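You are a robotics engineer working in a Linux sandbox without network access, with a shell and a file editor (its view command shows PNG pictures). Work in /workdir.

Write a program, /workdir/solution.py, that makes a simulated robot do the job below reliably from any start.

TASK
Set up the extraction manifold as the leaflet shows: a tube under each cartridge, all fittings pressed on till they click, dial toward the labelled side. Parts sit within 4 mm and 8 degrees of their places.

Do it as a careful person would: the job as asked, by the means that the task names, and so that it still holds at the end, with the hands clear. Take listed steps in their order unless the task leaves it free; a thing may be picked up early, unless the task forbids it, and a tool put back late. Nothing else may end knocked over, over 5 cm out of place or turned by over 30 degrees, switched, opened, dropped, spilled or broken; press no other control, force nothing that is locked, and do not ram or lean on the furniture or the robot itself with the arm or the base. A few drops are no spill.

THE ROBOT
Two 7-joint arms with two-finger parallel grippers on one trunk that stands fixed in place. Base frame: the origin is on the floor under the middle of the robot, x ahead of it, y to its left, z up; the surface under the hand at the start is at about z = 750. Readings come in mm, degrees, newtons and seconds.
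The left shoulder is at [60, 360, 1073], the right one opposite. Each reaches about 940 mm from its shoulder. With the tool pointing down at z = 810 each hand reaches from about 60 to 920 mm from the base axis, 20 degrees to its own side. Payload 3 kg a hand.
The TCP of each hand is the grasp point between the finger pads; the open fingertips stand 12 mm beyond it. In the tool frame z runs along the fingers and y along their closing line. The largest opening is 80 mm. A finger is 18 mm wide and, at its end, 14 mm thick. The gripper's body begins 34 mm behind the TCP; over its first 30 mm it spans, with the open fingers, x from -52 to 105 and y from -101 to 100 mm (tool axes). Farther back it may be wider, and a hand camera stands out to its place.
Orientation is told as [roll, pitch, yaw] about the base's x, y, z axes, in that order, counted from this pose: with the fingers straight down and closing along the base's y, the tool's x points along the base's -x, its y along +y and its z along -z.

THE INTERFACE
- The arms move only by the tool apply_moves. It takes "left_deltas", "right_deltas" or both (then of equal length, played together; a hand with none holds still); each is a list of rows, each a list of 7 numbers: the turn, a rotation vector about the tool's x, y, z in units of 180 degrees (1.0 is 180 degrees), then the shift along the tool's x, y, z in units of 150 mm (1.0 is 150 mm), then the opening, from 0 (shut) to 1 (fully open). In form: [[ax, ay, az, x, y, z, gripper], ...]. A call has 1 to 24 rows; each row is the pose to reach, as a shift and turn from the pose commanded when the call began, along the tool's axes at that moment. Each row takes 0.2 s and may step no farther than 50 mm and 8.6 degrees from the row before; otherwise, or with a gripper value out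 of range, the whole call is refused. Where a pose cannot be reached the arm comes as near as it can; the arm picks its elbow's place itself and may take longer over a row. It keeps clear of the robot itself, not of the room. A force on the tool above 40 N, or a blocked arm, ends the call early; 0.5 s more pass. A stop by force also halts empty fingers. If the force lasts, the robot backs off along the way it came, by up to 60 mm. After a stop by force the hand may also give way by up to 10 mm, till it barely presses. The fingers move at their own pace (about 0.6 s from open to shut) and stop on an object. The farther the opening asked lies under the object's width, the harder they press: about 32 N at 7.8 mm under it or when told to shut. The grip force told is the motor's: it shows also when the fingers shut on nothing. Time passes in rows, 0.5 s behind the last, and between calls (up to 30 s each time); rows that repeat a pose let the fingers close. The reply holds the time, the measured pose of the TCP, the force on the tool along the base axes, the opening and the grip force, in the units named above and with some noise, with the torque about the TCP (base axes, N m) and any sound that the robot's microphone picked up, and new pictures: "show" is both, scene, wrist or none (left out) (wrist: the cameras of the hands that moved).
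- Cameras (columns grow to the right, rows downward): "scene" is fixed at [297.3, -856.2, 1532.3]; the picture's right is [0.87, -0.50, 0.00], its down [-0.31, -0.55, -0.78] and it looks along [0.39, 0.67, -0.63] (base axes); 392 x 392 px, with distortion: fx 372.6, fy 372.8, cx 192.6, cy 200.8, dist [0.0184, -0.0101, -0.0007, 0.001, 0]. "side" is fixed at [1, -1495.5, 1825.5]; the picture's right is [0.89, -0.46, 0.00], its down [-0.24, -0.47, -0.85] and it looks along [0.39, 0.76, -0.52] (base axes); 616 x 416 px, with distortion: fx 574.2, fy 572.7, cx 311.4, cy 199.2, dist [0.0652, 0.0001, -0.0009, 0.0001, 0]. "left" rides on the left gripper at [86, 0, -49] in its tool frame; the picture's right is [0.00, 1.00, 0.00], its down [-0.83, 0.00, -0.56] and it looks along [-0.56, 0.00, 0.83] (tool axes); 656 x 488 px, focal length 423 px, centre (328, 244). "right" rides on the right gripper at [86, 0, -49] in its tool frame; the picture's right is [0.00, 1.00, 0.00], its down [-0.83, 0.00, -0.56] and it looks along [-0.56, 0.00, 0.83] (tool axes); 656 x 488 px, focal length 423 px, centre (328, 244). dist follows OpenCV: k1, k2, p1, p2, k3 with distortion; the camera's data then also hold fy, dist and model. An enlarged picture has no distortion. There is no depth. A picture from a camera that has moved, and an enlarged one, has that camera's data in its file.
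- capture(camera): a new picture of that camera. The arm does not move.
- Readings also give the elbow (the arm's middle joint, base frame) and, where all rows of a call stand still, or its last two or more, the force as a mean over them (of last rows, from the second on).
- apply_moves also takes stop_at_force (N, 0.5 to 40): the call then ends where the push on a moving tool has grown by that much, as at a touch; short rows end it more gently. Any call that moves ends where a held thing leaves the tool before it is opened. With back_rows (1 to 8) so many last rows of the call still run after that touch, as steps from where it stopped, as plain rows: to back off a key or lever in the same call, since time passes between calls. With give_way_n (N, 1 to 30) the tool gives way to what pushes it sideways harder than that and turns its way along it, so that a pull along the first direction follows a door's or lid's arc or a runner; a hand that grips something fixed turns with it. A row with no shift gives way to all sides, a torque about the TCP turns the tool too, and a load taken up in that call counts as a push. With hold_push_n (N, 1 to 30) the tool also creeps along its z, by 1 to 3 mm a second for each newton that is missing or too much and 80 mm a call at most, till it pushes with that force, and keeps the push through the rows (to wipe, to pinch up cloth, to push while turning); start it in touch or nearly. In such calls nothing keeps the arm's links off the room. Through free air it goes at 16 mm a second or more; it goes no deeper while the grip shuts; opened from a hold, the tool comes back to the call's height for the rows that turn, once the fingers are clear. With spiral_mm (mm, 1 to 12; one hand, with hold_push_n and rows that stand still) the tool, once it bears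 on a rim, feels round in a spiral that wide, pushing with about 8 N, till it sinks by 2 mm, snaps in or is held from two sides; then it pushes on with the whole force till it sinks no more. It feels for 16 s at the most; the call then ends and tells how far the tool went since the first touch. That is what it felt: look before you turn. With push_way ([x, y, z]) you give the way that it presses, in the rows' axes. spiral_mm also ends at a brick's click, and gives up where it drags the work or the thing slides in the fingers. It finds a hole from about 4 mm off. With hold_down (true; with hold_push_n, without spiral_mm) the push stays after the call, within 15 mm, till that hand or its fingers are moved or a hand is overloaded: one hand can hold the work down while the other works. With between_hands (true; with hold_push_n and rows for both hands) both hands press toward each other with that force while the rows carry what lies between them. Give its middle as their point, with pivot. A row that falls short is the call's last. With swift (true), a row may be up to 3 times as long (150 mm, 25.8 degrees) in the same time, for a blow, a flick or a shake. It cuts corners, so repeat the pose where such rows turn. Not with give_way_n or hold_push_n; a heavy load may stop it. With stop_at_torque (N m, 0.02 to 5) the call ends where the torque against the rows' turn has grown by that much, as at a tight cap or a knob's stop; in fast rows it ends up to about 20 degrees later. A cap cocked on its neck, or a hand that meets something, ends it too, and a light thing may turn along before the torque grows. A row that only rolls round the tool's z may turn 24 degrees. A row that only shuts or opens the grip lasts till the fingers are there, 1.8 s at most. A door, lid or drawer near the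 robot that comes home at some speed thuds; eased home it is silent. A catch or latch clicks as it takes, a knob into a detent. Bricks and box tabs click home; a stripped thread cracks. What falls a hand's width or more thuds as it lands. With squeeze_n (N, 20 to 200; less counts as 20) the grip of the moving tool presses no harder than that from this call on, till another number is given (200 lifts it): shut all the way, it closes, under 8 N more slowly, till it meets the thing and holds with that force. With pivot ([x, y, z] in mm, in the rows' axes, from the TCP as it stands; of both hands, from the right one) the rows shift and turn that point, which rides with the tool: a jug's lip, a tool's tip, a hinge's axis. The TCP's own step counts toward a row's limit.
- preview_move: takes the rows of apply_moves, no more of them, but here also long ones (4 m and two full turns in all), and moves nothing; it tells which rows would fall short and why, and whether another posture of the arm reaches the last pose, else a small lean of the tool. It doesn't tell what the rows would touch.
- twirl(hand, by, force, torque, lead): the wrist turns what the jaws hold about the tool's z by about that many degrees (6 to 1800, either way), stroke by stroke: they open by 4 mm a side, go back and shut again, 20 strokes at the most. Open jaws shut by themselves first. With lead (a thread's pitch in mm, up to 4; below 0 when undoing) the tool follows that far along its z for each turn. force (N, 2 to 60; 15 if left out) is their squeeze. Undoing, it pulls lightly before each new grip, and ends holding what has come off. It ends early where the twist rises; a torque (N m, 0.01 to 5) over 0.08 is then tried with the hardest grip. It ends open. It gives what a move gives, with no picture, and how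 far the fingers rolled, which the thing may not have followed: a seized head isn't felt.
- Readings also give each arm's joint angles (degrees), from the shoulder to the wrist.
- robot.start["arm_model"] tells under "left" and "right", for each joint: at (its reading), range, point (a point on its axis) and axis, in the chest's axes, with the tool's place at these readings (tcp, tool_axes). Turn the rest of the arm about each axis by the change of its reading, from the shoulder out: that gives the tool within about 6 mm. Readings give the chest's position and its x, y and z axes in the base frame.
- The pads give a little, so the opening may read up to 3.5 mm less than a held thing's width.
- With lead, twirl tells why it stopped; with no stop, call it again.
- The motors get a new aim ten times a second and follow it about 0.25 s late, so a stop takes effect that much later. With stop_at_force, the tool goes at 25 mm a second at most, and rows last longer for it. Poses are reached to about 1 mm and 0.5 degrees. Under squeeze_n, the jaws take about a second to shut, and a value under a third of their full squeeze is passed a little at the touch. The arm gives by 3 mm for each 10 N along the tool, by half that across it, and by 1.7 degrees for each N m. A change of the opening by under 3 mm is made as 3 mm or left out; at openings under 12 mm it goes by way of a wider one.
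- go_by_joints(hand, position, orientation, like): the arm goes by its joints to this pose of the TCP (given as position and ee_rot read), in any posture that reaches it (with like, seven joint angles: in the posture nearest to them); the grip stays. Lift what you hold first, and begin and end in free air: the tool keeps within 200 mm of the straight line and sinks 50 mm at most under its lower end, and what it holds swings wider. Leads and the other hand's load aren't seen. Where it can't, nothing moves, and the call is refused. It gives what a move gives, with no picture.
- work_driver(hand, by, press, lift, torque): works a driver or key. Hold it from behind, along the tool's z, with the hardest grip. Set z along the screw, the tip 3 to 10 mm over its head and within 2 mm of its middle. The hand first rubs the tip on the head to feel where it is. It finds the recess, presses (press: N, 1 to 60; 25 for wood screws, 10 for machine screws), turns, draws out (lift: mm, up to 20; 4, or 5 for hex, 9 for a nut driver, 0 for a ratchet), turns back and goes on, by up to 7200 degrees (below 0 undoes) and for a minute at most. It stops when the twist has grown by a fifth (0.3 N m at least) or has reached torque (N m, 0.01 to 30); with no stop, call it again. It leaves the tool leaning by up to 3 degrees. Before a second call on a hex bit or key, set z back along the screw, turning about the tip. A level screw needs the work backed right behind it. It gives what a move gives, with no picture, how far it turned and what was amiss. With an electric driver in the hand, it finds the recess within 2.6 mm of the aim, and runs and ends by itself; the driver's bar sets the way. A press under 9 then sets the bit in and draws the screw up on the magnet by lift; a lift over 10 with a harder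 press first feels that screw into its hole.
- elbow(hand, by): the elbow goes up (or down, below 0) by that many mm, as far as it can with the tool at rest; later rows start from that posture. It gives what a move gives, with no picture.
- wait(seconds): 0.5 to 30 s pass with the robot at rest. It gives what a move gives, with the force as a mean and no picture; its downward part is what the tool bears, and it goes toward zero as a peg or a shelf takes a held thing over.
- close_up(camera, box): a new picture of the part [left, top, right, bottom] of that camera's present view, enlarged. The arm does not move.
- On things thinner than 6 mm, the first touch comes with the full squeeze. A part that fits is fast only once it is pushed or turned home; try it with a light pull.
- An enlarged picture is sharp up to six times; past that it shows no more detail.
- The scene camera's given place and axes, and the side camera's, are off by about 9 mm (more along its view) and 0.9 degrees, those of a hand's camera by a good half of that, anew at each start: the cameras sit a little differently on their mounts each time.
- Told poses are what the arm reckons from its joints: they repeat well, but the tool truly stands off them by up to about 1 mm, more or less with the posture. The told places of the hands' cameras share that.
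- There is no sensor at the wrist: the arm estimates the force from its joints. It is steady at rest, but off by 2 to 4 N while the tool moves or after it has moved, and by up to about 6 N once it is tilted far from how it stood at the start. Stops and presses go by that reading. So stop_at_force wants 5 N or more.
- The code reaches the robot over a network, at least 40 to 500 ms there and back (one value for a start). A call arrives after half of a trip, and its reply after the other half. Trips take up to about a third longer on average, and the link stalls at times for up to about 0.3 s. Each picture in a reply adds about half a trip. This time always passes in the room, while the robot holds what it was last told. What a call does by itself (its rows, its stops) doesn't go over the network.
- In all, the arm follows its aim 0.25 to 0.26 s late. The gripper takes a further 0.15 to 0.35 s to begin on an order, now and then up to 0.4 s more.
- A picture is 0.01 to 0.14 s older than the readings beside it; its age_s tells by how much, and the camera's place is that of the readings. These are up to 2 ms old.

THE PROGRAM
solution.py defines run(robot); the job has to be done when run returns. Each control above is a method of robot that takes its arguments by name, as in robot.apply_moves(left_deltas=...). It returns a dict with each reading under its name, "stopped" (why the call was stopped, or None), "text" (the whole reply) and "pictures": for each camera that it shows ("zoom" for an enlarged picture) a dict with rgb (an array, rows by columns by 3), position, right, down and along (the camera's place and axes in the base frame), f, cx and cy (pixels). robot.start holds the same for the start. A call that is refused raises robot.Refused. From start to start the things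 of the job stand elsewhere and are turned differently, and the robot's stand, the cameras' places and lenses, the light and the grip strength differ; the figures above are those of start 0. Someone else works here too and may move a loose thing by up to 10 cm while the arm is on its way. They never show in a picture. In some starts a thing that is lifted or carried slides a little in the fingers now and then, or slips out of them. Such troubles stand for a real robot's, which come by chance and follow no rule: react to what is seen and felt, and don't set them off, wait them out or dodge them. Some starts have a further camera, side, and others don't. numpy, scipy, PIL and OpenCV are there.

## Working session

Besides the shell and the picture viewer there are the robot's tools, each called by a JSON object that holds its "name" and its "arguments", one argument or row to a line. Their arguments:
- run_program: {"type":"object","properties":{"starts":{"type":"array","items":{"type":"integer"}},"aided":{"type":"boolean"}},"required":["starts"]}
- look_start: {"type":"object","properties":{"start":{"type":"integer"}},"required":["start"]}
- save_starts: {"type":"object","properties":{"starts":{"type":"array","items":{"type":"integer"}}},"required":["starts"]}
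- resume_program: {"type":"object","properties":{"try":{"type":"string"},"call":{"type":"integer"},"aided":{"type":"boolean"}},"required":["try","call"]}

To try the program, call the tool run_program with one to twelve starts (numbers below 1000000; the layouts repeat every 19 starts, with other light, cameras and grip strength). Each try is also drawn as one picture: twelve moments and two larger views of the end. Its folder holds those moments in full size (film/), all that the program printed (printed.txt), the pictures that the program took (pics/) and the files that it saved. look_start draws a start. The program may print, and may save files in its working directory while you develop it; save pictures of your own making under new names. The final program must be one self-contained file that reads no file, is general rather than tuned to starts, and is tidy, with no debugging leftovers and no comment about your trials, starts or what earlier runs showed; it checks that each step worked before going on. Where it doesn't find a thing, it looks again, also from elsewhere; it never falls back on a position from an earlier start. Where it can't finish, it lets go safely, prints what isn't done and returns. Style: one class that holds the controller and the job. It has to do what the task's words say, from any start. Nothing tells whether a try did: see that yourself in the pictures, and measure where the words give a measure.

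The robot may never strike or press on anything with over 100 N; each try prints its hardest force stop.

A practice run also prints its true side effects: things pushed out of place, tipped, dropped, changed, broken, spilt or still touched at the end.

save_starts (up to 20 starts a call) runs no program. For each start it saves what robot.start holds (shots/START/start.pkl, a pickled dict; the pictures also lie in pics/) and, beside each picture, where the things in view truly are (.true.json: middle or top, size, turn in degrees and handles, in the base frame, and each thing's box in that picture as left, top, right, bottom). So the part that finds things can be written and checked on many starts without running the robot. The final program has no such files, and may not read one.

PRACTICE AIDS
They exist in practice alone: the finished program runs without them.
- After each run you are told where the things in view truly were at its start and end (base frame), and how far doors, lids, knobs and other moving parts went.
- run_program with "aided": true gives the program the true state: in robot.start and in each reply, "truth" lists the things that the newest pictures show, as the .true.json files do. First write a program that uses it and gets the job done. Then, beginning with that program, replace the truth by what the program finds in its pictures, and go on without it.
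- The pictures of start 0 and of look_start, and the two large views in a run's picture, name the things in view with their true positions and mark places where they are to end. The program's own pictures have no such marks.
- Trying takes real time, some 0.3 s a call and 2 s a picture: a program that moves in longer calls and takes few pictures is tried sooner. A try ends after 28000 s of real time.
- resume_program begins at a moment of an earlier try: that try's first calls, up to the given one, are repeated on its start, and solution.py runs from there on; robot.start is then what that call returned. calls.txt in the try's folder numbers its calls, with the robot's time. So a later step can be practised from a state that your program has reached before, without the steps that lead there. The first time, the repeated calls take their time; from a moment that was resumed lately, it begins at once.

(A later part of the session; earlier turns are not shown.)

View /workdir/runs/032_start216/film.png

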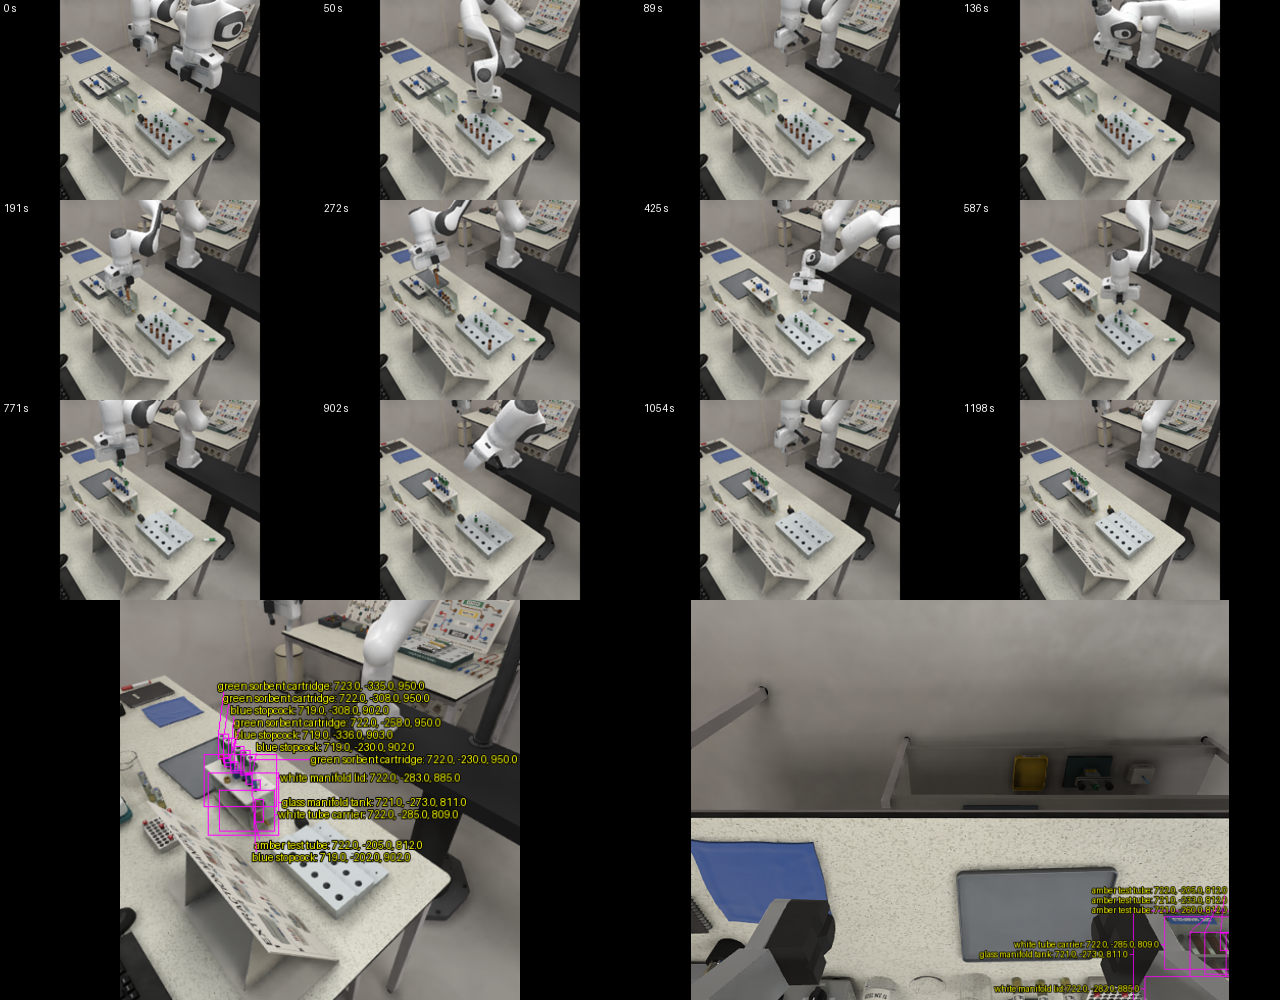

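```bash
cd /workdir && ls src dev && wc -l src/*.py && cat n10.py && ls runs/032_start216 | head -80
```

```text
dev:
base.py
e1.py
e2.py
handle.pkl
off.py
off_old.py
spin_017_start0.pkl
spin_017_start1.pkl
spin_017_start10.pkl
spin_017_start14.pkl
spin_017_start4.pkl
spin_017_start5.pkl
spin_017_start7.pkl
sv0.pkl
sv1.pkl
sv10.pkl
sv11.pkl
sv12.pkl
sv13.pkl
sv14.pkl
sv15.pkl
sv16.pkl
sv17.pkl
sv18.pkl
sv2.pkl
sv3.pkl
sv4.pkl
sv5.pkl
sv6.pkl
sv7.pkl
sv8.pkl
sv9.pkl
th0.pkl
th1.pkl
th10.pkl
th11.pkl
th12.pkl
th13.pkl
th14.pkl
th15.pkl
th16.pkl
th17.pkl
th18.pkl
th2.pkl
th3.pkl
th4.pkl
th5.pkl
th6.pkl
th7.pkl
th8.pkl
th9.pkl
th_old
vis.py
x_arm.py
x_cal.py
x_hook.py
x_pic.py
x_push.py
x_survey.py

src:
a_shapes.py
b_vision.py
c_arm.py
d_class.py
e_find.py
f_plan.py
g_work.py
  229 src/a_shapes.py
  329 src/b_vision.py
  196 src/c_arm.py
  296 src/d_class.py
  144 src/e_find.py
  223 src/f_plan.py
  346 src/g_work.py
 1763 total
exec(open('/workdir/dev/off.py').read())
job,views=resurvey(sys.argv[1]); job.find_all(views)
for n in job.things:
    if job.things[n][0] in (None,'rack'): print(n,show(inv(job.pose('rack'))@job.pose(n)))
sheet([cv2.resize(draw(job,views[int(k)],[n for n in job.things if kind_of(n) in (sys.argv[2],)]),(656,488)) for k in sys.argv[3:]],2)
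calls.txt
film
film.png
log.txt
pics
printed.txt
solution.py
state0016.pkl
state0027.pkl
state0059.pkl
state0070.pkl
state0092.pkl
state0101.pkl
state0111.pkl
state0126.pkl
state0147.pkl
state0164.pkl
state0180.pkl
state0196.pkl
state0217.pkl
state0234.pkl
state0255.pkl
state0270.pkl
state0293.pkl
state0316.pkl
state0336.pkl
state0351.pkl
state0367.pkl
state0382.pkl
state0404.pkl
state0419.pkl
state0432.pkl
state0446.pkl
state0472.pkl
state0491.pkl
state0516.pkl
state0538.pkl
state0553.pkl
state0577.pkl
state0593.pkl
state0611.pkl
state0629.pkl
state0647.pkl
state0665.pkl
state0683.pkl
survey0056.pkl
survey0574.pkl
survey0590.pkl
survey0608.pkl
survey0626.pkl
survey0644.pkl
survey0662.pkl
survey0680.pkl
v018.jpg
v018.pkl
v027.jpg
v027.pkl
v034.jpg
v034.pkl
v061.jpg
v061.pkl
v070.jpg
v070.pkl
v075.jpg
v075.pkl
v079.jpg
v079.pkl
v084.jpg
v084.pkl
v086.jpg
v086.pkl
v092.jpg
v092.pkl
v094.jpg
v094.pkl
v099.jpg
v099.pkl
v101.jpg
v101.pkl
v103.jpg
```

```bash
cd /workdir && cat src/e_find.py
```

```text
    def refit(self, name, views, slack, least=CLEAR, reaches=(4, 2, 1.2, 1.2)):
        """Fits a known thing anew, in doubt also from a little aside; tells whether it was seen."""
        kind, known, others = kind_of(name), self.pose(name), self.shapes([name])
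        pose, score = best_fit(kind, spun(kind, known), views, others, slack, reaches)
        if score < SURE:
            aside = [frame(*way * 0.8 * reaches[0]) @ known for way in np.vstack([np.eye(2), -np.eye(2)])]
            other, better = best_fit(kind, aside, views, others, slack, reaches)
            pose, score = (other, better) if better > score + 0.05 else (pose, score)
        if score >= least:
            self.note(name, raised(pose, known[2, 3] - pose[2, 3]) if upright(known) else pose, self.things[name][0])
        return score >= least

    def add(self, kind, pose, holder=None):
        names = (f'{kind} {number}' for number in itertools.count(1))
        name = next(name for name in names if name not in self.things) if kind in NEEDED else kind
        self.note(name, pose, holder)
        return name

    def forget(self, name):
        for other in self.held_by(name):
            self.forget(other)
        self.placed = {step: other for step, other in self.placed.items() if other != name}
        del self.things[name]

    def missing(self, kind):
        return sum(kind_of(name) == kind for name in self.things) < NEEDED.get(kind, 1)

    def within_work(self, pose):
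        """Whether a place is on the part of the bench that the job takes up."""
        if 'rack' not in self.things:
            return 250 < pose[0, 3] < 1000 and abs(pose[1, 3]) < 800
        x, y, _ = carry(inv(self.pose('rack')), pose[:3, 3])
        return -220 < x < 215 and -850 < y < 420

    def sightings(self, kind, views, stances, slack, shelf=None):
        """Yields fits of a shape to the patches of its colour, the likeliest first; with a shelf, to those on it."""
        marks, colour, guesses = (stances @ SHAPES[kind][0][2])[:, :3, 3], SHAPES[kind][0][0], []
        for view in views:
            for pixel, area in spots(view, colour, self.shapes()):
                poses = stances.copy()
                poses[:, :3, 3] += at_height(view, pixel, marks[:, 2:]) - marks
                mark = poses[0] @ SHAPES[kind][0][2]
                on_shelf = not shelf or (np.abs(inv(shelf[2]) @ mark[:, 3])[:2] < shelf[3][:2] + 12).all()
                if self.within_work(mark) and on_shelf:
                    share = area / mark_areas(kind, poses, view)
                    alike = likeness(kind, poses, view) * (share > 0.25) * (share < 1.5)
                    likeliest = np.argsort(-alike)[:18 if kind == 'carrier' else 4]
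                    guesses.append((alike.max(), view, pixel, poses[likeliest]))
        for alike, view, pixel, poses in sorted(guesses, key=lambda guess: -guess[0]):
            around = pixel + 3 * np.array([[0, 0], [1, 0], [-1, 0], [0, 1], [0, -1]])
            if alike > 0.25 and not accounted_for(view, around, colour, self.shapes()).any():
                pose, score = best_fit(kind, poses, [view], self.shapes(), slack, (7, 5, 3, 2))
                if score > 0.8 * SEEN:
                    yield *best_fit(kind, twins(kind, pose, 180), views, self.shapes(), slack, (5, 3, 1.5)), None

    def in_rack(self, kind, views):
        """Yields fits to what stands in the rack's free holes."""
        for seat in self.free_holes(kind, 360) if 'rack' in self.things else ():
            spins = range(0, 360, 360 if kind in ROUND else 45)
            poses = np.array([self.pose('rack') @ seat @ frame(yaw=spin) for spin in spins])
            if max(likeness(kind, poses, view).max() for view in views) > 0.15:
                yield *best_fit(kind, poses, views, self.shapes(), SEATED, (3, 2)), 'rack'

    def lying(self, kind, views):
        """Yields fits to what lies on the bench, has fallen on the rack or the lid, or is propped on something."""
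        shelves = [solid for name, part in (('rack', slice(3)), ('lid', slice(1, 2))) if name in self.things
                   for solid in moved(self.pose(name), SHAPES[name][part])]
        props = [frame(pitch=-22), frame(z=0.37 * GRIP[kind][3], pitch=22)]
        searches = [(None, [frame()], LOOSE, 3 + 3 * NEEDED[kind]),
                    *((shelf, [frame()], ASKEW, 4) for shelf in shelves), (None, props, ASKEW, 6)]
        for shelf, slopes, slack, most in searches:
            level = shelf[2][2, 3] + shelf[3][2] if shelf else BENCH
            stances = np.array([frame(z=level, yaw=yaw) @ slope @ stance
                                for yaw in range(0, 360, 15) for slope in slopes for stance in LYING[kind]])
            yield from itertools.islice(self.sightings(kind, views, stances, slack, shelf), most)

    def trust(self, pose):
        """A fit counts less where close looks have shown nothing."""
        return 0.8 ** sum(gap(pose, other)[0] < 40 for other in self.doubted)

    def find(self, kind, fits):
        """Adds things of a kind until none is missing: clear fits at once, fair ones if none is better."""
        def take(pose, score, holder, least):
            vacant = room_around(pose @ SHAPES[kind][0][2], np.zeros((1, 4)), self.obstacles(), 2) > 0
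            if score >= least and self.missing(kind) and vacant:
                self.add(kind, pose, holder)

        fair = []
        for pose, score, holder in fits if self.missing(kind) else ():
            fair.append((pose, score * self.trust(pose), holder))
            take(*fair[-1], SURE)
            if not self.missing(kind):
                break
        for each in sorted(fair, key=lambda each: -each[1]):
            take(*each, SEEN)

    def find_standing(self, kind, views, stances):
        found = self.sightings('filled rack' if kind == 'rack' else kind, views, np.array(stances), UPRIGHT)
        self.find(kind, itertools.islice(found, 6))

    def find_stack(self, views):
        """Finds the tank anew, where it was or where a label shows; the topmost big thing in it tells which."""
        top = [name for name in ('tank', 'carrier', 'lid') if name in self.things and self.base(name) == 'tank'][-1]
        best, places = (self.pose(top), SEEN), [self.pose('tank')]
        known, self.things = self.things, {name: self.things[name] for name in self.things if self.base(name) != 'tank'}
        labels = self.sightings('tank', views, np.array(STANDING['tank']), UPRIGHT)
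        places += [each[0] for each in itertools.islice(labels, 3)]
        self.things = known
        for place in places:
            self.note('tank', place)
            found = fit(top, self.pose(top), views, self.shapes([top]), UPRIGHT, (7, 4, 2, 1.2, 1.2))
            best = max(best, found, key=lambda each: each[1])
        self.shift(top, best[0])

    def find_at_seat(self, views):
        """Looks whether the next step's thing is at its seat already: home, or else to be taken again."""
        number, (kind, host, seat, depth) = self.next_step()
        goal = self.pose(host) @ seat
        leans = [frame(z=depth - 1, pitch=pitch, roll=roll) for pitch in (0, -15, 15) for roll in (0, -15, 15)]
        pose, score = best_fit(kind, goal @ np.array([frame(), *leans]), views, self.shapes(), ASKEW, (7, 5, 3, 1.5))
        if score >= CLEAR and upright(pose):
            if gap(pose, goal)[0] < 5 and (kind not in FITTINGS or self.clicked == number):
                self.placed[number] = self.add(kind, goal, host)
            elif score * self.trust(pose) >= CLEAR and any(likeness(kind, pose[None], view) > 0.25 for view in views):
                self.add(kind, pose)

    def find_all(self, views):
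        """Looks for each thing where it was last, and for what is missing everywhere."""
        if 'rack' in self.things:
            self.refit('rack', views, UPRIGHT, SEEN, (18, 10, 5, 2, 1.2))
        if 'tank' in self.things:
            self.find_stack(views)
        for name in self.held_by(None) + self.held_by('rack'):
            slack = SEATED if upright(self.pose(name)) else LOOSE
            if name not in ('rack', 'tank') and not self.refit(name, views, slack):
                self.forget(name)
        if 'tank' in self.things and self.missing(self.next_step()[1][0]):
            self.find_at_seat(views)
        for kind, stances in STANDING.items():
            self.find_standing(kind, views, stances)
        for kind in NEEDED:
            self.find(kind, itertools.chain(self.in_rack(kind, views), self.lying(kind, views)))
```

```bash
cd /workdir && export OMP_NUM_THREADS=1 && python n10.py runs/032_start216/survey0574.pkl gauge 0 1 2 3 4 5 6 7 2>&1 | tail -20; cat dev/off.py
```

```text
rack    0.0    0.0    0.0 lean   0.0 to  -14.5  x-axis   -0.0/  0.0
tank  110.9 -218.3   -0.0 lean   0.0 to  167.8  x-axis   -0.4/  0.0
import pickle,time,sys,glob,json,os,re
from PIL import Image
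import numpy as np
np.set_printoptions(suppress=True,precision=2,linewidth=200)
exec(''.join(open(f).read() for f in sorted(glob.glob('/workdir/src/*.py'))))
def show(p):
    if p is None: return 'None'
    z=p[:3,2]; return '%6.1f %6.1f %6.1f lean %5.1f to %6.1f  x-axis %6.1f/%5.1f'%(*p[:3,3],np.degrees(np.arccos(np.clip(z[2],-1,1))),heading(z),heading(p[:3,0]),np.degrees(np.arcsin(np.clip(p[2,0],-1,1))))
def load(s,recal=False):
    views,st,last,m=pickle.load(open(f'/workdir/dev/sv{s}.pkl','rb'))
    job=ManifoldJob(SimpleNamespace(start=st)); job.state=last
    for h in HANDS:
        job.white[h]=np.median(views[h][0].rgb.reshape(-1,3),0)+1
        for v in views[h]: v.image=balanced(v.rgb,job.white[h])
        if recal: m[h]=camera_mount(views[h])
        job.mount[h]=m[h]
    if recal:
        pickle.dump(({h:[SimpleNamespace(**{k:x for k,x in vars(v).items() if k not in('image','tints','classes')}) for v in views[h]] for h in HANDS},st,last,m),open(f'/workdir/dev/sv{s}.pkl','wb'))
    return job,[v for p in zip(views['left'],views['right']) for v in p]
def draw(job,v,names=None,sc=1):
    im=cv2.resize(v.rgb,None,fx=sc,fy=sc,interpolation=cv2.INTER_CUBIC)
    for n in names or job.things:
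        P,N,ch=outline(kind_of(n),job.pose(n),v,v.hand+job.shapes([n]))
        for u,c in zip(project(v,P),ch): cv2.circle(im,tuple(np.round(((u+.5)*sc-.5)*8).astype(int).tolist()),6,(255,0,255) if c.any() else (255,255,0),-1,cv2.LINE_AA,3)
    return im[::-1,::-1]
def sheet(ims,cols,out='/workdir/v.png'):
    ims=list(ims)
    while len(ims)%cols: ims.append(ims[0]*0)
    Image.fromarray(np.vstack([np.hstack(ims[i:i+cols]) for i in range(0,len(ims),cols)])).save(out)
def truth(s):
    return [t for t in json.load(open(f'/workdir/shots/{s%19}/pics/000_scene.true.json'))['things']]
def detail(kind,pose,v,others,reach=1,size=(490,365),pad=12):
    P,N,ch=outline(kind,pose,v,v.hand+others)
    if not len(P): return np.zeros((size[1],size[0],3),np.uint8)
    sh,cl,px=edge_shifts(v,P,N,ch,reach)
    U=project(v,P); U2=project(v,P+sh[:,None]*N)
    lo,hi=U.min(0)-pad,U.max(0)+pad; sc=min(size[0]/(hi-lo)[0],size[1]/(hi-lo)[1]); o=(lo+hi)/2-np.array(size)/2/sc
    im=cv2.warpAffine(v.rgb,np.array([[sc,0,-o[0]*sc],[0,sc,-o[1]*sc]]),size,flags=cv2.INTER_CUBIC)
    for u,u2,c,k in zip(U,U2,cl,ch):
        col=(0,255,0) if c>0.3 else (255,255,0) if c>0.1 else (255,0,0)
        a,b=[tuple(np.round((w-o)*sc*8).astype(int).tolist()) for w in (u,u2)]
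        cv2.line(im,a,b,col,1,cv2.LINE_AA,3); cv2.circle(im,a,12 if k.any() else 6,col,-1,cv2.LINE_AA,3)
    return np.ascontiguousarray(im[::-1,::-1])
KN={'glass manifold tank':('tank',(0,11.5,61)),'white tube carrier':('carrier',(0,0,51)),'white manifold lid':('lid',(0,0,21)),'amber test tube':('tube',(0,0,50)),'blue stopcock':('stopcock',(-4,0,18.5)),'green sorbent cartridge':('cartridge',(0,0,38.2))}
def getv(run,n):
    d=glob.glob(f'/workdir/runs/{run}')[0]
    v=SimpleNamespace(**pickle.load(open(f'{d}/v{n:03d}.pkl','rb'))); v.rgb=np.array(Image.open(f'{d}/v{n:03d}.jpg')); v.image=balanced(v.rgb,v.white); return v
def over(v,fits=None,key='pose'):
    im=v.rgb.copy()
    for f in fits or v.fits:
        P,N,ch=outline(f['kind'],f[key],v,v.hand+f['others'])
        if not len(P): continue
        sh,cl,px=edge_shifts(v,P,N,ch,1.5)
        for u,u2,c,k in zip(project(v,P),project(v,P+sh[:,None]*N),cl,ch):
            col=(0,255,0) if c>0.3 else (255,255,0) if c>0.1 else (255,0,0)
            a,b=[tuple(np.round(w*8).astype(int).tolist()) for w in (u,u2)]
            cv2.line(im,a,b,col,1,cv2.LINE_AA,3); cv2.circle(im,a,10 if k.any() else 5,col,-1,cv2.LINE_AA,3)
    return np.ascontiguousarray(im[::-1,::-1])
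def tl(T):
    y,p,r=Rotation.from_matrix((T@DOWN)[:3,:3]).as_euler('ZYX',degrees=True); return '%.0f/%.0f'%(y,p)+('r%.0f'%r if abs(r)>8 else '')
def mk(s):
    job=ManifoldJob(SimpleNamespace(start=pickle.load(open(f'/workdir/dev/sv{s}.pkl','rb'))[1])); job.things=pickle.load(open(f'/workdir/dev/th{s}.pkl','rb')); return job
def built(s,upto):
    job=mk(s)
    for step in range(upto):
        kind,host,seat,depth=STEPS[step]; host=job.placed.get(host,host)
        n=[n for n in job.things if kind_of(n)==kind and n not in job.placed.values()][0]
        job.things[n]=(host,seat); job.placed[step]=n
    return job
def why(job,name,tool,opening):
    o=[]
    for h in HANDS:
        j,r=postures(job.arms[h],tool[None]); o.append('%s%d'%(h[0],r[0]))
    for gi,g in enumerate(hand_balls(opening)):
        for n in job.things:
            if n==name: continue
            r=room_around(tool,g,stack(moved(job.pose(n),SHAPES[kind_of(n)])),9)
            rb=room_around(tool,g,stack(moved(frame(5000),SHAPES['plug'])),9)
            if r<4 and r<rb: o.append('g%d:%s %.1f'%(gi,n,r))
        if rb<4: o.append('g%d:bench %.1f'%(gi,rb))
    return tl(tool)+' '+' '.join(o)
def resurvey(f):
    views,st,state=pickle.load(open(f,'rb'))
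    job=ManifoldJob.__new__(ManifoldJob); vars(job).update(dict(doubted=[],clicked=None),**st,state=state)
    for h in HANDS:
        for v in views[h]: v.image=balanced(v.rgb,job.white[h])
        a=job.arms[h]; a.shoulder,a.other_shoulder=carry(a.chest,[a.point[0],a.point[0]*(1,-1,1)])[:,:2]
    return job,[v for p in zip(views['left'],views['right']) for v in p]
def count(job,k): return sum(kind_of(n)==k for n in job.things)
```

```bash
cd /workdir && cat src/a_shapes.py
```

```text
"""Sets up a solid-phase extraction manifold with two arms and their hand cameras.

Every thing is a few boxes and rods. These shapes are fitted to the edges in the
pictures, and they are the obstacles by which grips and ways are chosen. A part
that lies on the bench is first stood up in the rack and then taken from above.

Lengths are in mm, angles in degrees, poses are 4 x 4 matrices. A thing's own frame
has its origin at its foot or tip, z up, x to its back and y toward place 1.
"""
import collections
import functools
import itertools
from types import SimpleNamespace

import cv2
import numpy as np
from scipy import ndimage
from scipy.optimize import least_squares
from scipy.spatial.transform import Rotation

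BENCH = 750.0
HANDS = ('left', 'right')
PLACES = (81, 53, 25, -25, -53, -81)


# ---------------------------------------------------------------- poses

def frame(x=0.0, y=0.0, z=0.0, yaw=0.0, pitch=0.0, roll=0.0):
    pose = np.eye(4)
    if yaw or pitch or roll:
        pose[:3, :3] = Rotation.from_euler('ZYX', [yaw, pitch, roll], degrees=True).as_matrix()
    pose[:3, 3] = x, y, z
    return pose


def twist(step):
    """The pose made of a shift and a rotation vector."""
    pose = frame(*step[:3])
    pose[:3, :3] = Rotation.from_rotvec(step[3:6], degrees=True).as_matrix()
    return pose


def untwist(pose):
    return np.r_[pose[:3, 3], Rotation.from_matrix(pose[:3, :3]).as_rotvec(degrees=True)]


def gap(first, second):
    """The distance and the angle between two poses."""
    step = untwist(inv(first) @ second)
    return norm(step[:3]), norm(step[3:])


def carry(pose, points):
    return np.asarray(points) @ pose[:3, :3].T + pose[:3, 3]


def raised(pose, height):
    return frame(z=height) @ pose


def upright(pose):
    return pose[2, 2] > 0.8


def heading(vector):
    return np.degrees(np.arctan2(vector[1], vector[0]))


def unit(vectors):
    return vectors / (norm(vectors, axis=-1, keepdims=True) + 1e-9)


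inv, norm = np.linalg.inv, np.linalg.norm
DOWN = frame(pitch=180)
SIZE = np.array([656.0, 488.0])
CAMERA = frame(86, 0, -49, pitch=-34.27) @ frame(yaw=90)


# ---------------------------------------------------------------- shapes

# Blueness, greenness and darkness against the bench.
COLOURS = {'bench': (0, 0, 0), 'white': (0, 0, 0), 'grey': (0, 0, 0), 'glass': (0, 0, 0),
           'dark': (0, 0, -0.2), 'blue': (0.27, -0.05, -0.09), 'green': (0.06, 0.17, -0.12),
           'red': (-0.31, -0.165, -0.08), 'amber': (-0.22, -0.025, -0.11), 'brass': (-0.18, 0.035, -0.1)}
NAMES, TINTS = list(COLOURS), np.array(list(COLOURS.values()))


def box(colour, x, y, z, base=frame()):
    low, high = np.array([x, y, z], float).T
    return NAMES.index(colour), False, base @ frame(*(low + high) / 2), (high - low) / 2


def rod(colour, radius, z, base=frame()):
    return NAMES.index(colour), True, base @ frame(z=np.mean(z)), np.array([radius, radius, np.ptp(z) / 2])


def hole(colour, radius, x, y, z):
    return rod(colour, radius, (z - 1, z + 0.05), frame(x, y))


def moved(pose, shape):
    return [(colour, is_rod, pose @ place, half) for colour, is_rod, place, half in shape]


SHELVES = (13, 33.5, 44)  # the heights of the rack's steps
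RACK_SEATS = {'stopcock': [frame(0, 42 * k, 5) for k in range(6)],
              'cartridge': [frame(68, 42 * k, 4) for k in range(1, 6)],
              'tube': [frame(134.3, 42 * k, 4) for k in range(1, 6)],
              'gauge': [frame(134.3, 2, 34)]}
RACK_SEATS['plug'] = RACK_SEATS['stopcock']

# The first solid of a shape is the mark by which it is spotted.
SHAPES = {
    'stopcock': [rod('blue', 5.8, (8, 36.8)), rod('white', 1.9, (0.3, 8)),
                 rod('white', 4.2, (-9, 7), frame(z=17, pitch=90)),
                 box('white', (-14, -9.2), (-1.7, 1.7), (9.2, 24.8))],
    'plug': [rod('red', 6, (8, 25.6)), rod('red', 1.9, (0.3, 8))],
    'cartridge': [rod('green', 7.7, (39, 69)), rod('white', 7.7, (11, 39)), rod('white', 7.7, (69, 75)),
                  rod('white', 10.5, (75, 76.5)), rod('white', 1.9, (0.3, 11)), hole('dark', 6.5, 0, 0, 76.5)],
    'tube': [rod('amber', 7.75, (5, 81)), rod('white', 7.9, (81, 89.2)), rod('amber', 7.75, (89.2, 99.3)),
             rod('amber', 5, (0, 5))],
    'gauge': [rod('brass', 4, (0, 25)), rod('brass', 7, (10, 17.5)), rod('brass', 4.5, (17.5, 25)),
              rod('dark', 20.9, (-8.8, 8.8), frame(z=45, pitch=90)),
              rod('white', 18.9, (-9, -8), frame(z=45, pitch=90))],
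    'carrier': [box('blue', (-10.5, 10.5), (-6.7, 6.7), (64, 101.2)),
                box('white', (-17, 17), (-94.7, 94.7), (58.5, 63.2)),
                box('white', (-39.5, 39.5), (-96.7, 96.7), (10, 11.2)),
                box('glass', (-39.5, 39.5), (-97, 97), (0, 10))],
    'lid': [box('blue', (-15.2, 15.2), (-8.2, 8.2), (19, 41)), box('white', (-50, 50), (-107.4, 107.4), (9.8, 17.3)),
            box('white', (-41, 41), (-98, 98), (0, 9.8)), rod('brass', 8.8, (18, 30.5), frame(37)),
            *(rod('dark', 5.9, (18.2, 27.4), frame(y=y)) for y in PLACES)],
    'tank': [box('blue', (-47.6, -47.5), (-40, 40), (11.6, 30.4)),
             rod('brass', 6.7, (104.9, 111), frame(z=30, roll=-90)),
             rod('brass', 3.7, (111, 126.6), frame(z=30, roll=-90)),
             *(box('glass', x, (-105, 105), (0, 122)) for x in ((-47.5, -42.5), (42.5, 47.5))),
             *(box('glass', (-47.5, 47.5), y, (0, 122)) for y in ((-105, -100), (100, 105)))],
    'rack': [box('grey', (-27, 33), (-19.5, 231), (0, 13)), box('grey', (33, 98), (-19.5, 231), (0, 33.5)),
             box('grey', (98, 170), (-19.5, 231), (0, 44)),
             *(hole('dark', 2.4, *seat[:2, 3], 13) for seat in RACK_SEATS['stopcock']),
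             *(hole('dark', 9, *seat[:2, 3], 33.5) for seat in RACK_SEATS['cartridge']),
             *(hole('dark', 9, *seat[:2, 3], 44) for seat in RACK_SEATS['tube'])],
}
SHAPES['filled rack'] = [rod(colour, 7.75, z, seat) for seat in RACK_SEATS['tube'] for colour, z in
                         (('amber', (40, 81)), ('white', (81, 89)), ('amber', (89, 99.5)))] + SHAPES['rack']
PIVOTS = {'gauge': frame(z=45, pitch=90)}  # the axis of its round case

# Behind the rack stand the leaflet and other people's things: the arms keep out of there.
KEEP_OUT = [box('glass', (0, 600), (-1500, 1500), (0, 700), frame(224, pitch=16))]


def hand_shape(opening):
    """The gripper and its camera in the tool frame; the pads come first."""
    fingers = [box(colour, (-x, x), sorted(side * (opening / 2 + np.array(y))), z)
               for colour, x, y, z in (('dark', 9, (0, 14), (-6.5, 12)), ('grey', 10, (3, 20), (-20, -6.5)),
                                       ('grey', 10.5, (9, 25), (-34, -20))) for side in (-1, 1)]
    return fingers + [box('white', (-20, 20), (-95, 95), (-42, -34)), box('white', (-28, 28), (-101, 101), (-110, -42)),
                      box('white', (-52, -28), (-18, 18), (-83, -49)),
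                      box('dark', (0, 66), (-8, 8), (-5.5, 5.5), frame(26, 0, -91, pitch=-22)),
                      box('dark', (-12, 12), (-12, 12), (-25, -1), CAMERA)]


def stack(shape):
    colour, is_rod, pose, half = map(np.array, zip(*shape))
    return SimpleNamespace(colour=colour, is_rod=is_rod, turn=pose[:, :3, :3], middle=pose[:, :3, 3], half=half)


def skin(shape, step):
    """Points all over the surface of a shape."""
    points = []
    for _, is_rod, pose, half in shape:
        grid = np.array(list(itertools.product(*(np.linspace(-h, h, int(np.ceil(2 * h / step)) + 1) for h in half))))
        grid = grid[(np.abs(grid) > half - 1e-6).any(1)]
        if is_rod:
            grid[:, :2] *= np.minimum(1, half[0] / (norm(grid[:, :2], axis=1, keepdims=True) + 1e-9))
        points.append(carry(pose, grid))
    return np.vstack(points)


def cover(shape, step, radius=0):
    """Balls (x, y, z, radius) on the surface of a shape."""
    points = skin(shape, step)
    return np.c_[points, np.full(len(points), radius)]


@functools.lru_cache(maxsize=None)
def hand_balls(opening):
    """Groups of balls that cover the hand. Those of the pads are hollow: they may come a little nearer to things."""
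    shape = hand_shape(opening)
    wrist = np.array([[0, 0, -125, 52], [0, 0, -165, 52], [0, 0, -210, 55], [0, 0, -250, 45], [0, -58, -132, 32.0]])
    return [cover(shape[:2], 5, -2), cover(shape[2:6], 7.5), cover(shape[-2:], 6), cover(shape[6:-2], 9), wrist]


def room_around(pose, balls, solids, most):
    """The least distance from the balls to the solids and (but for hollow balls) to the bench, told up to `most`."""
    points, radii = carry(pose, balls[:, :3]), balls[:, 3]
    room = min(most, (points[:, 2] - radii).min() - BENCH) if radii[0] >= 0 else most
    extent = np.einsum('mij,mj->mi', np.abs(solids.turn), solids.half) + most + radii.max()
    nearby = (solids.middle + extent > points.min(0)) & (solids.middle - extent < points.max(0))
    for k in np.flatnonzero(nearby.all(1)):
        local = (points - solids.middle[k]) @ solids.turn[k]
        beyond = np.abs(local) - solids.half[k]
        if solids.is_rod[k]:
            beyond = np.c_[np.hypot(local[:, 0], local[:, 1]) - solids.half[k, 0], beyond[:, 2]]
        outside = np.maximum(beyond, 0)
        distance = np.sqrt(np.einsum('ni,ni->n', outside, outside))
        room = min(room, (np.where(distance > 0, distance, -1) - radii).min())
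        if room < 0:
            break
    return room


def cast(solids, eye, points):
    """For the rays from the eye through the points: the first solid met and how far off it is."""
    rays, away = unit(points - eye), eye - solids.middle
    close = (away ** 2 - solids.half ** 2).sum(1) < (rays @ away.T) ** 2
    ray, solid = np.nonzero(close & (solids.colour != NAMES.index('glass')))
    origin, half = np.einsum('mji,mj->im', solids.turn, away)[:, solid], solids.half[solid].T
    way = np.einsum('pji,pj->ip', solids.turn[solid], rays[ray]) + 1e-12
    ends = (-half - origin) / way, (half - origin) / way
    near, far = np.minimum(*ends), np.maximum(*ends)
    a, b = (way[:2] ** 2).sum(0), (origin[:2] * way[:2]).sum(0)
    square = b * b - a * ((origin[:2] ** 2).sum(0) - half[0] ** 2)
    root = np.sign(square) * np.sqrt(np.abs(square))
    enter = np.maximum(near[2], np.where(solids.is_rod[solid], (-b - root) / a, near[:2].max(0)))
    leave = np.minimum(far[2], np.where(solids.is_rod[solid], (-b + root) / a, far[:2].min(0)))
    depth = np.full(close.shape, np.inf)
    depth[ray, solid] = np.where((enter < leave) & (enter > 0), enter, np.inf)
    return np.where(depth.min(1) < np.inf, depth.argmin(1), -1), depth.min(1)
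```

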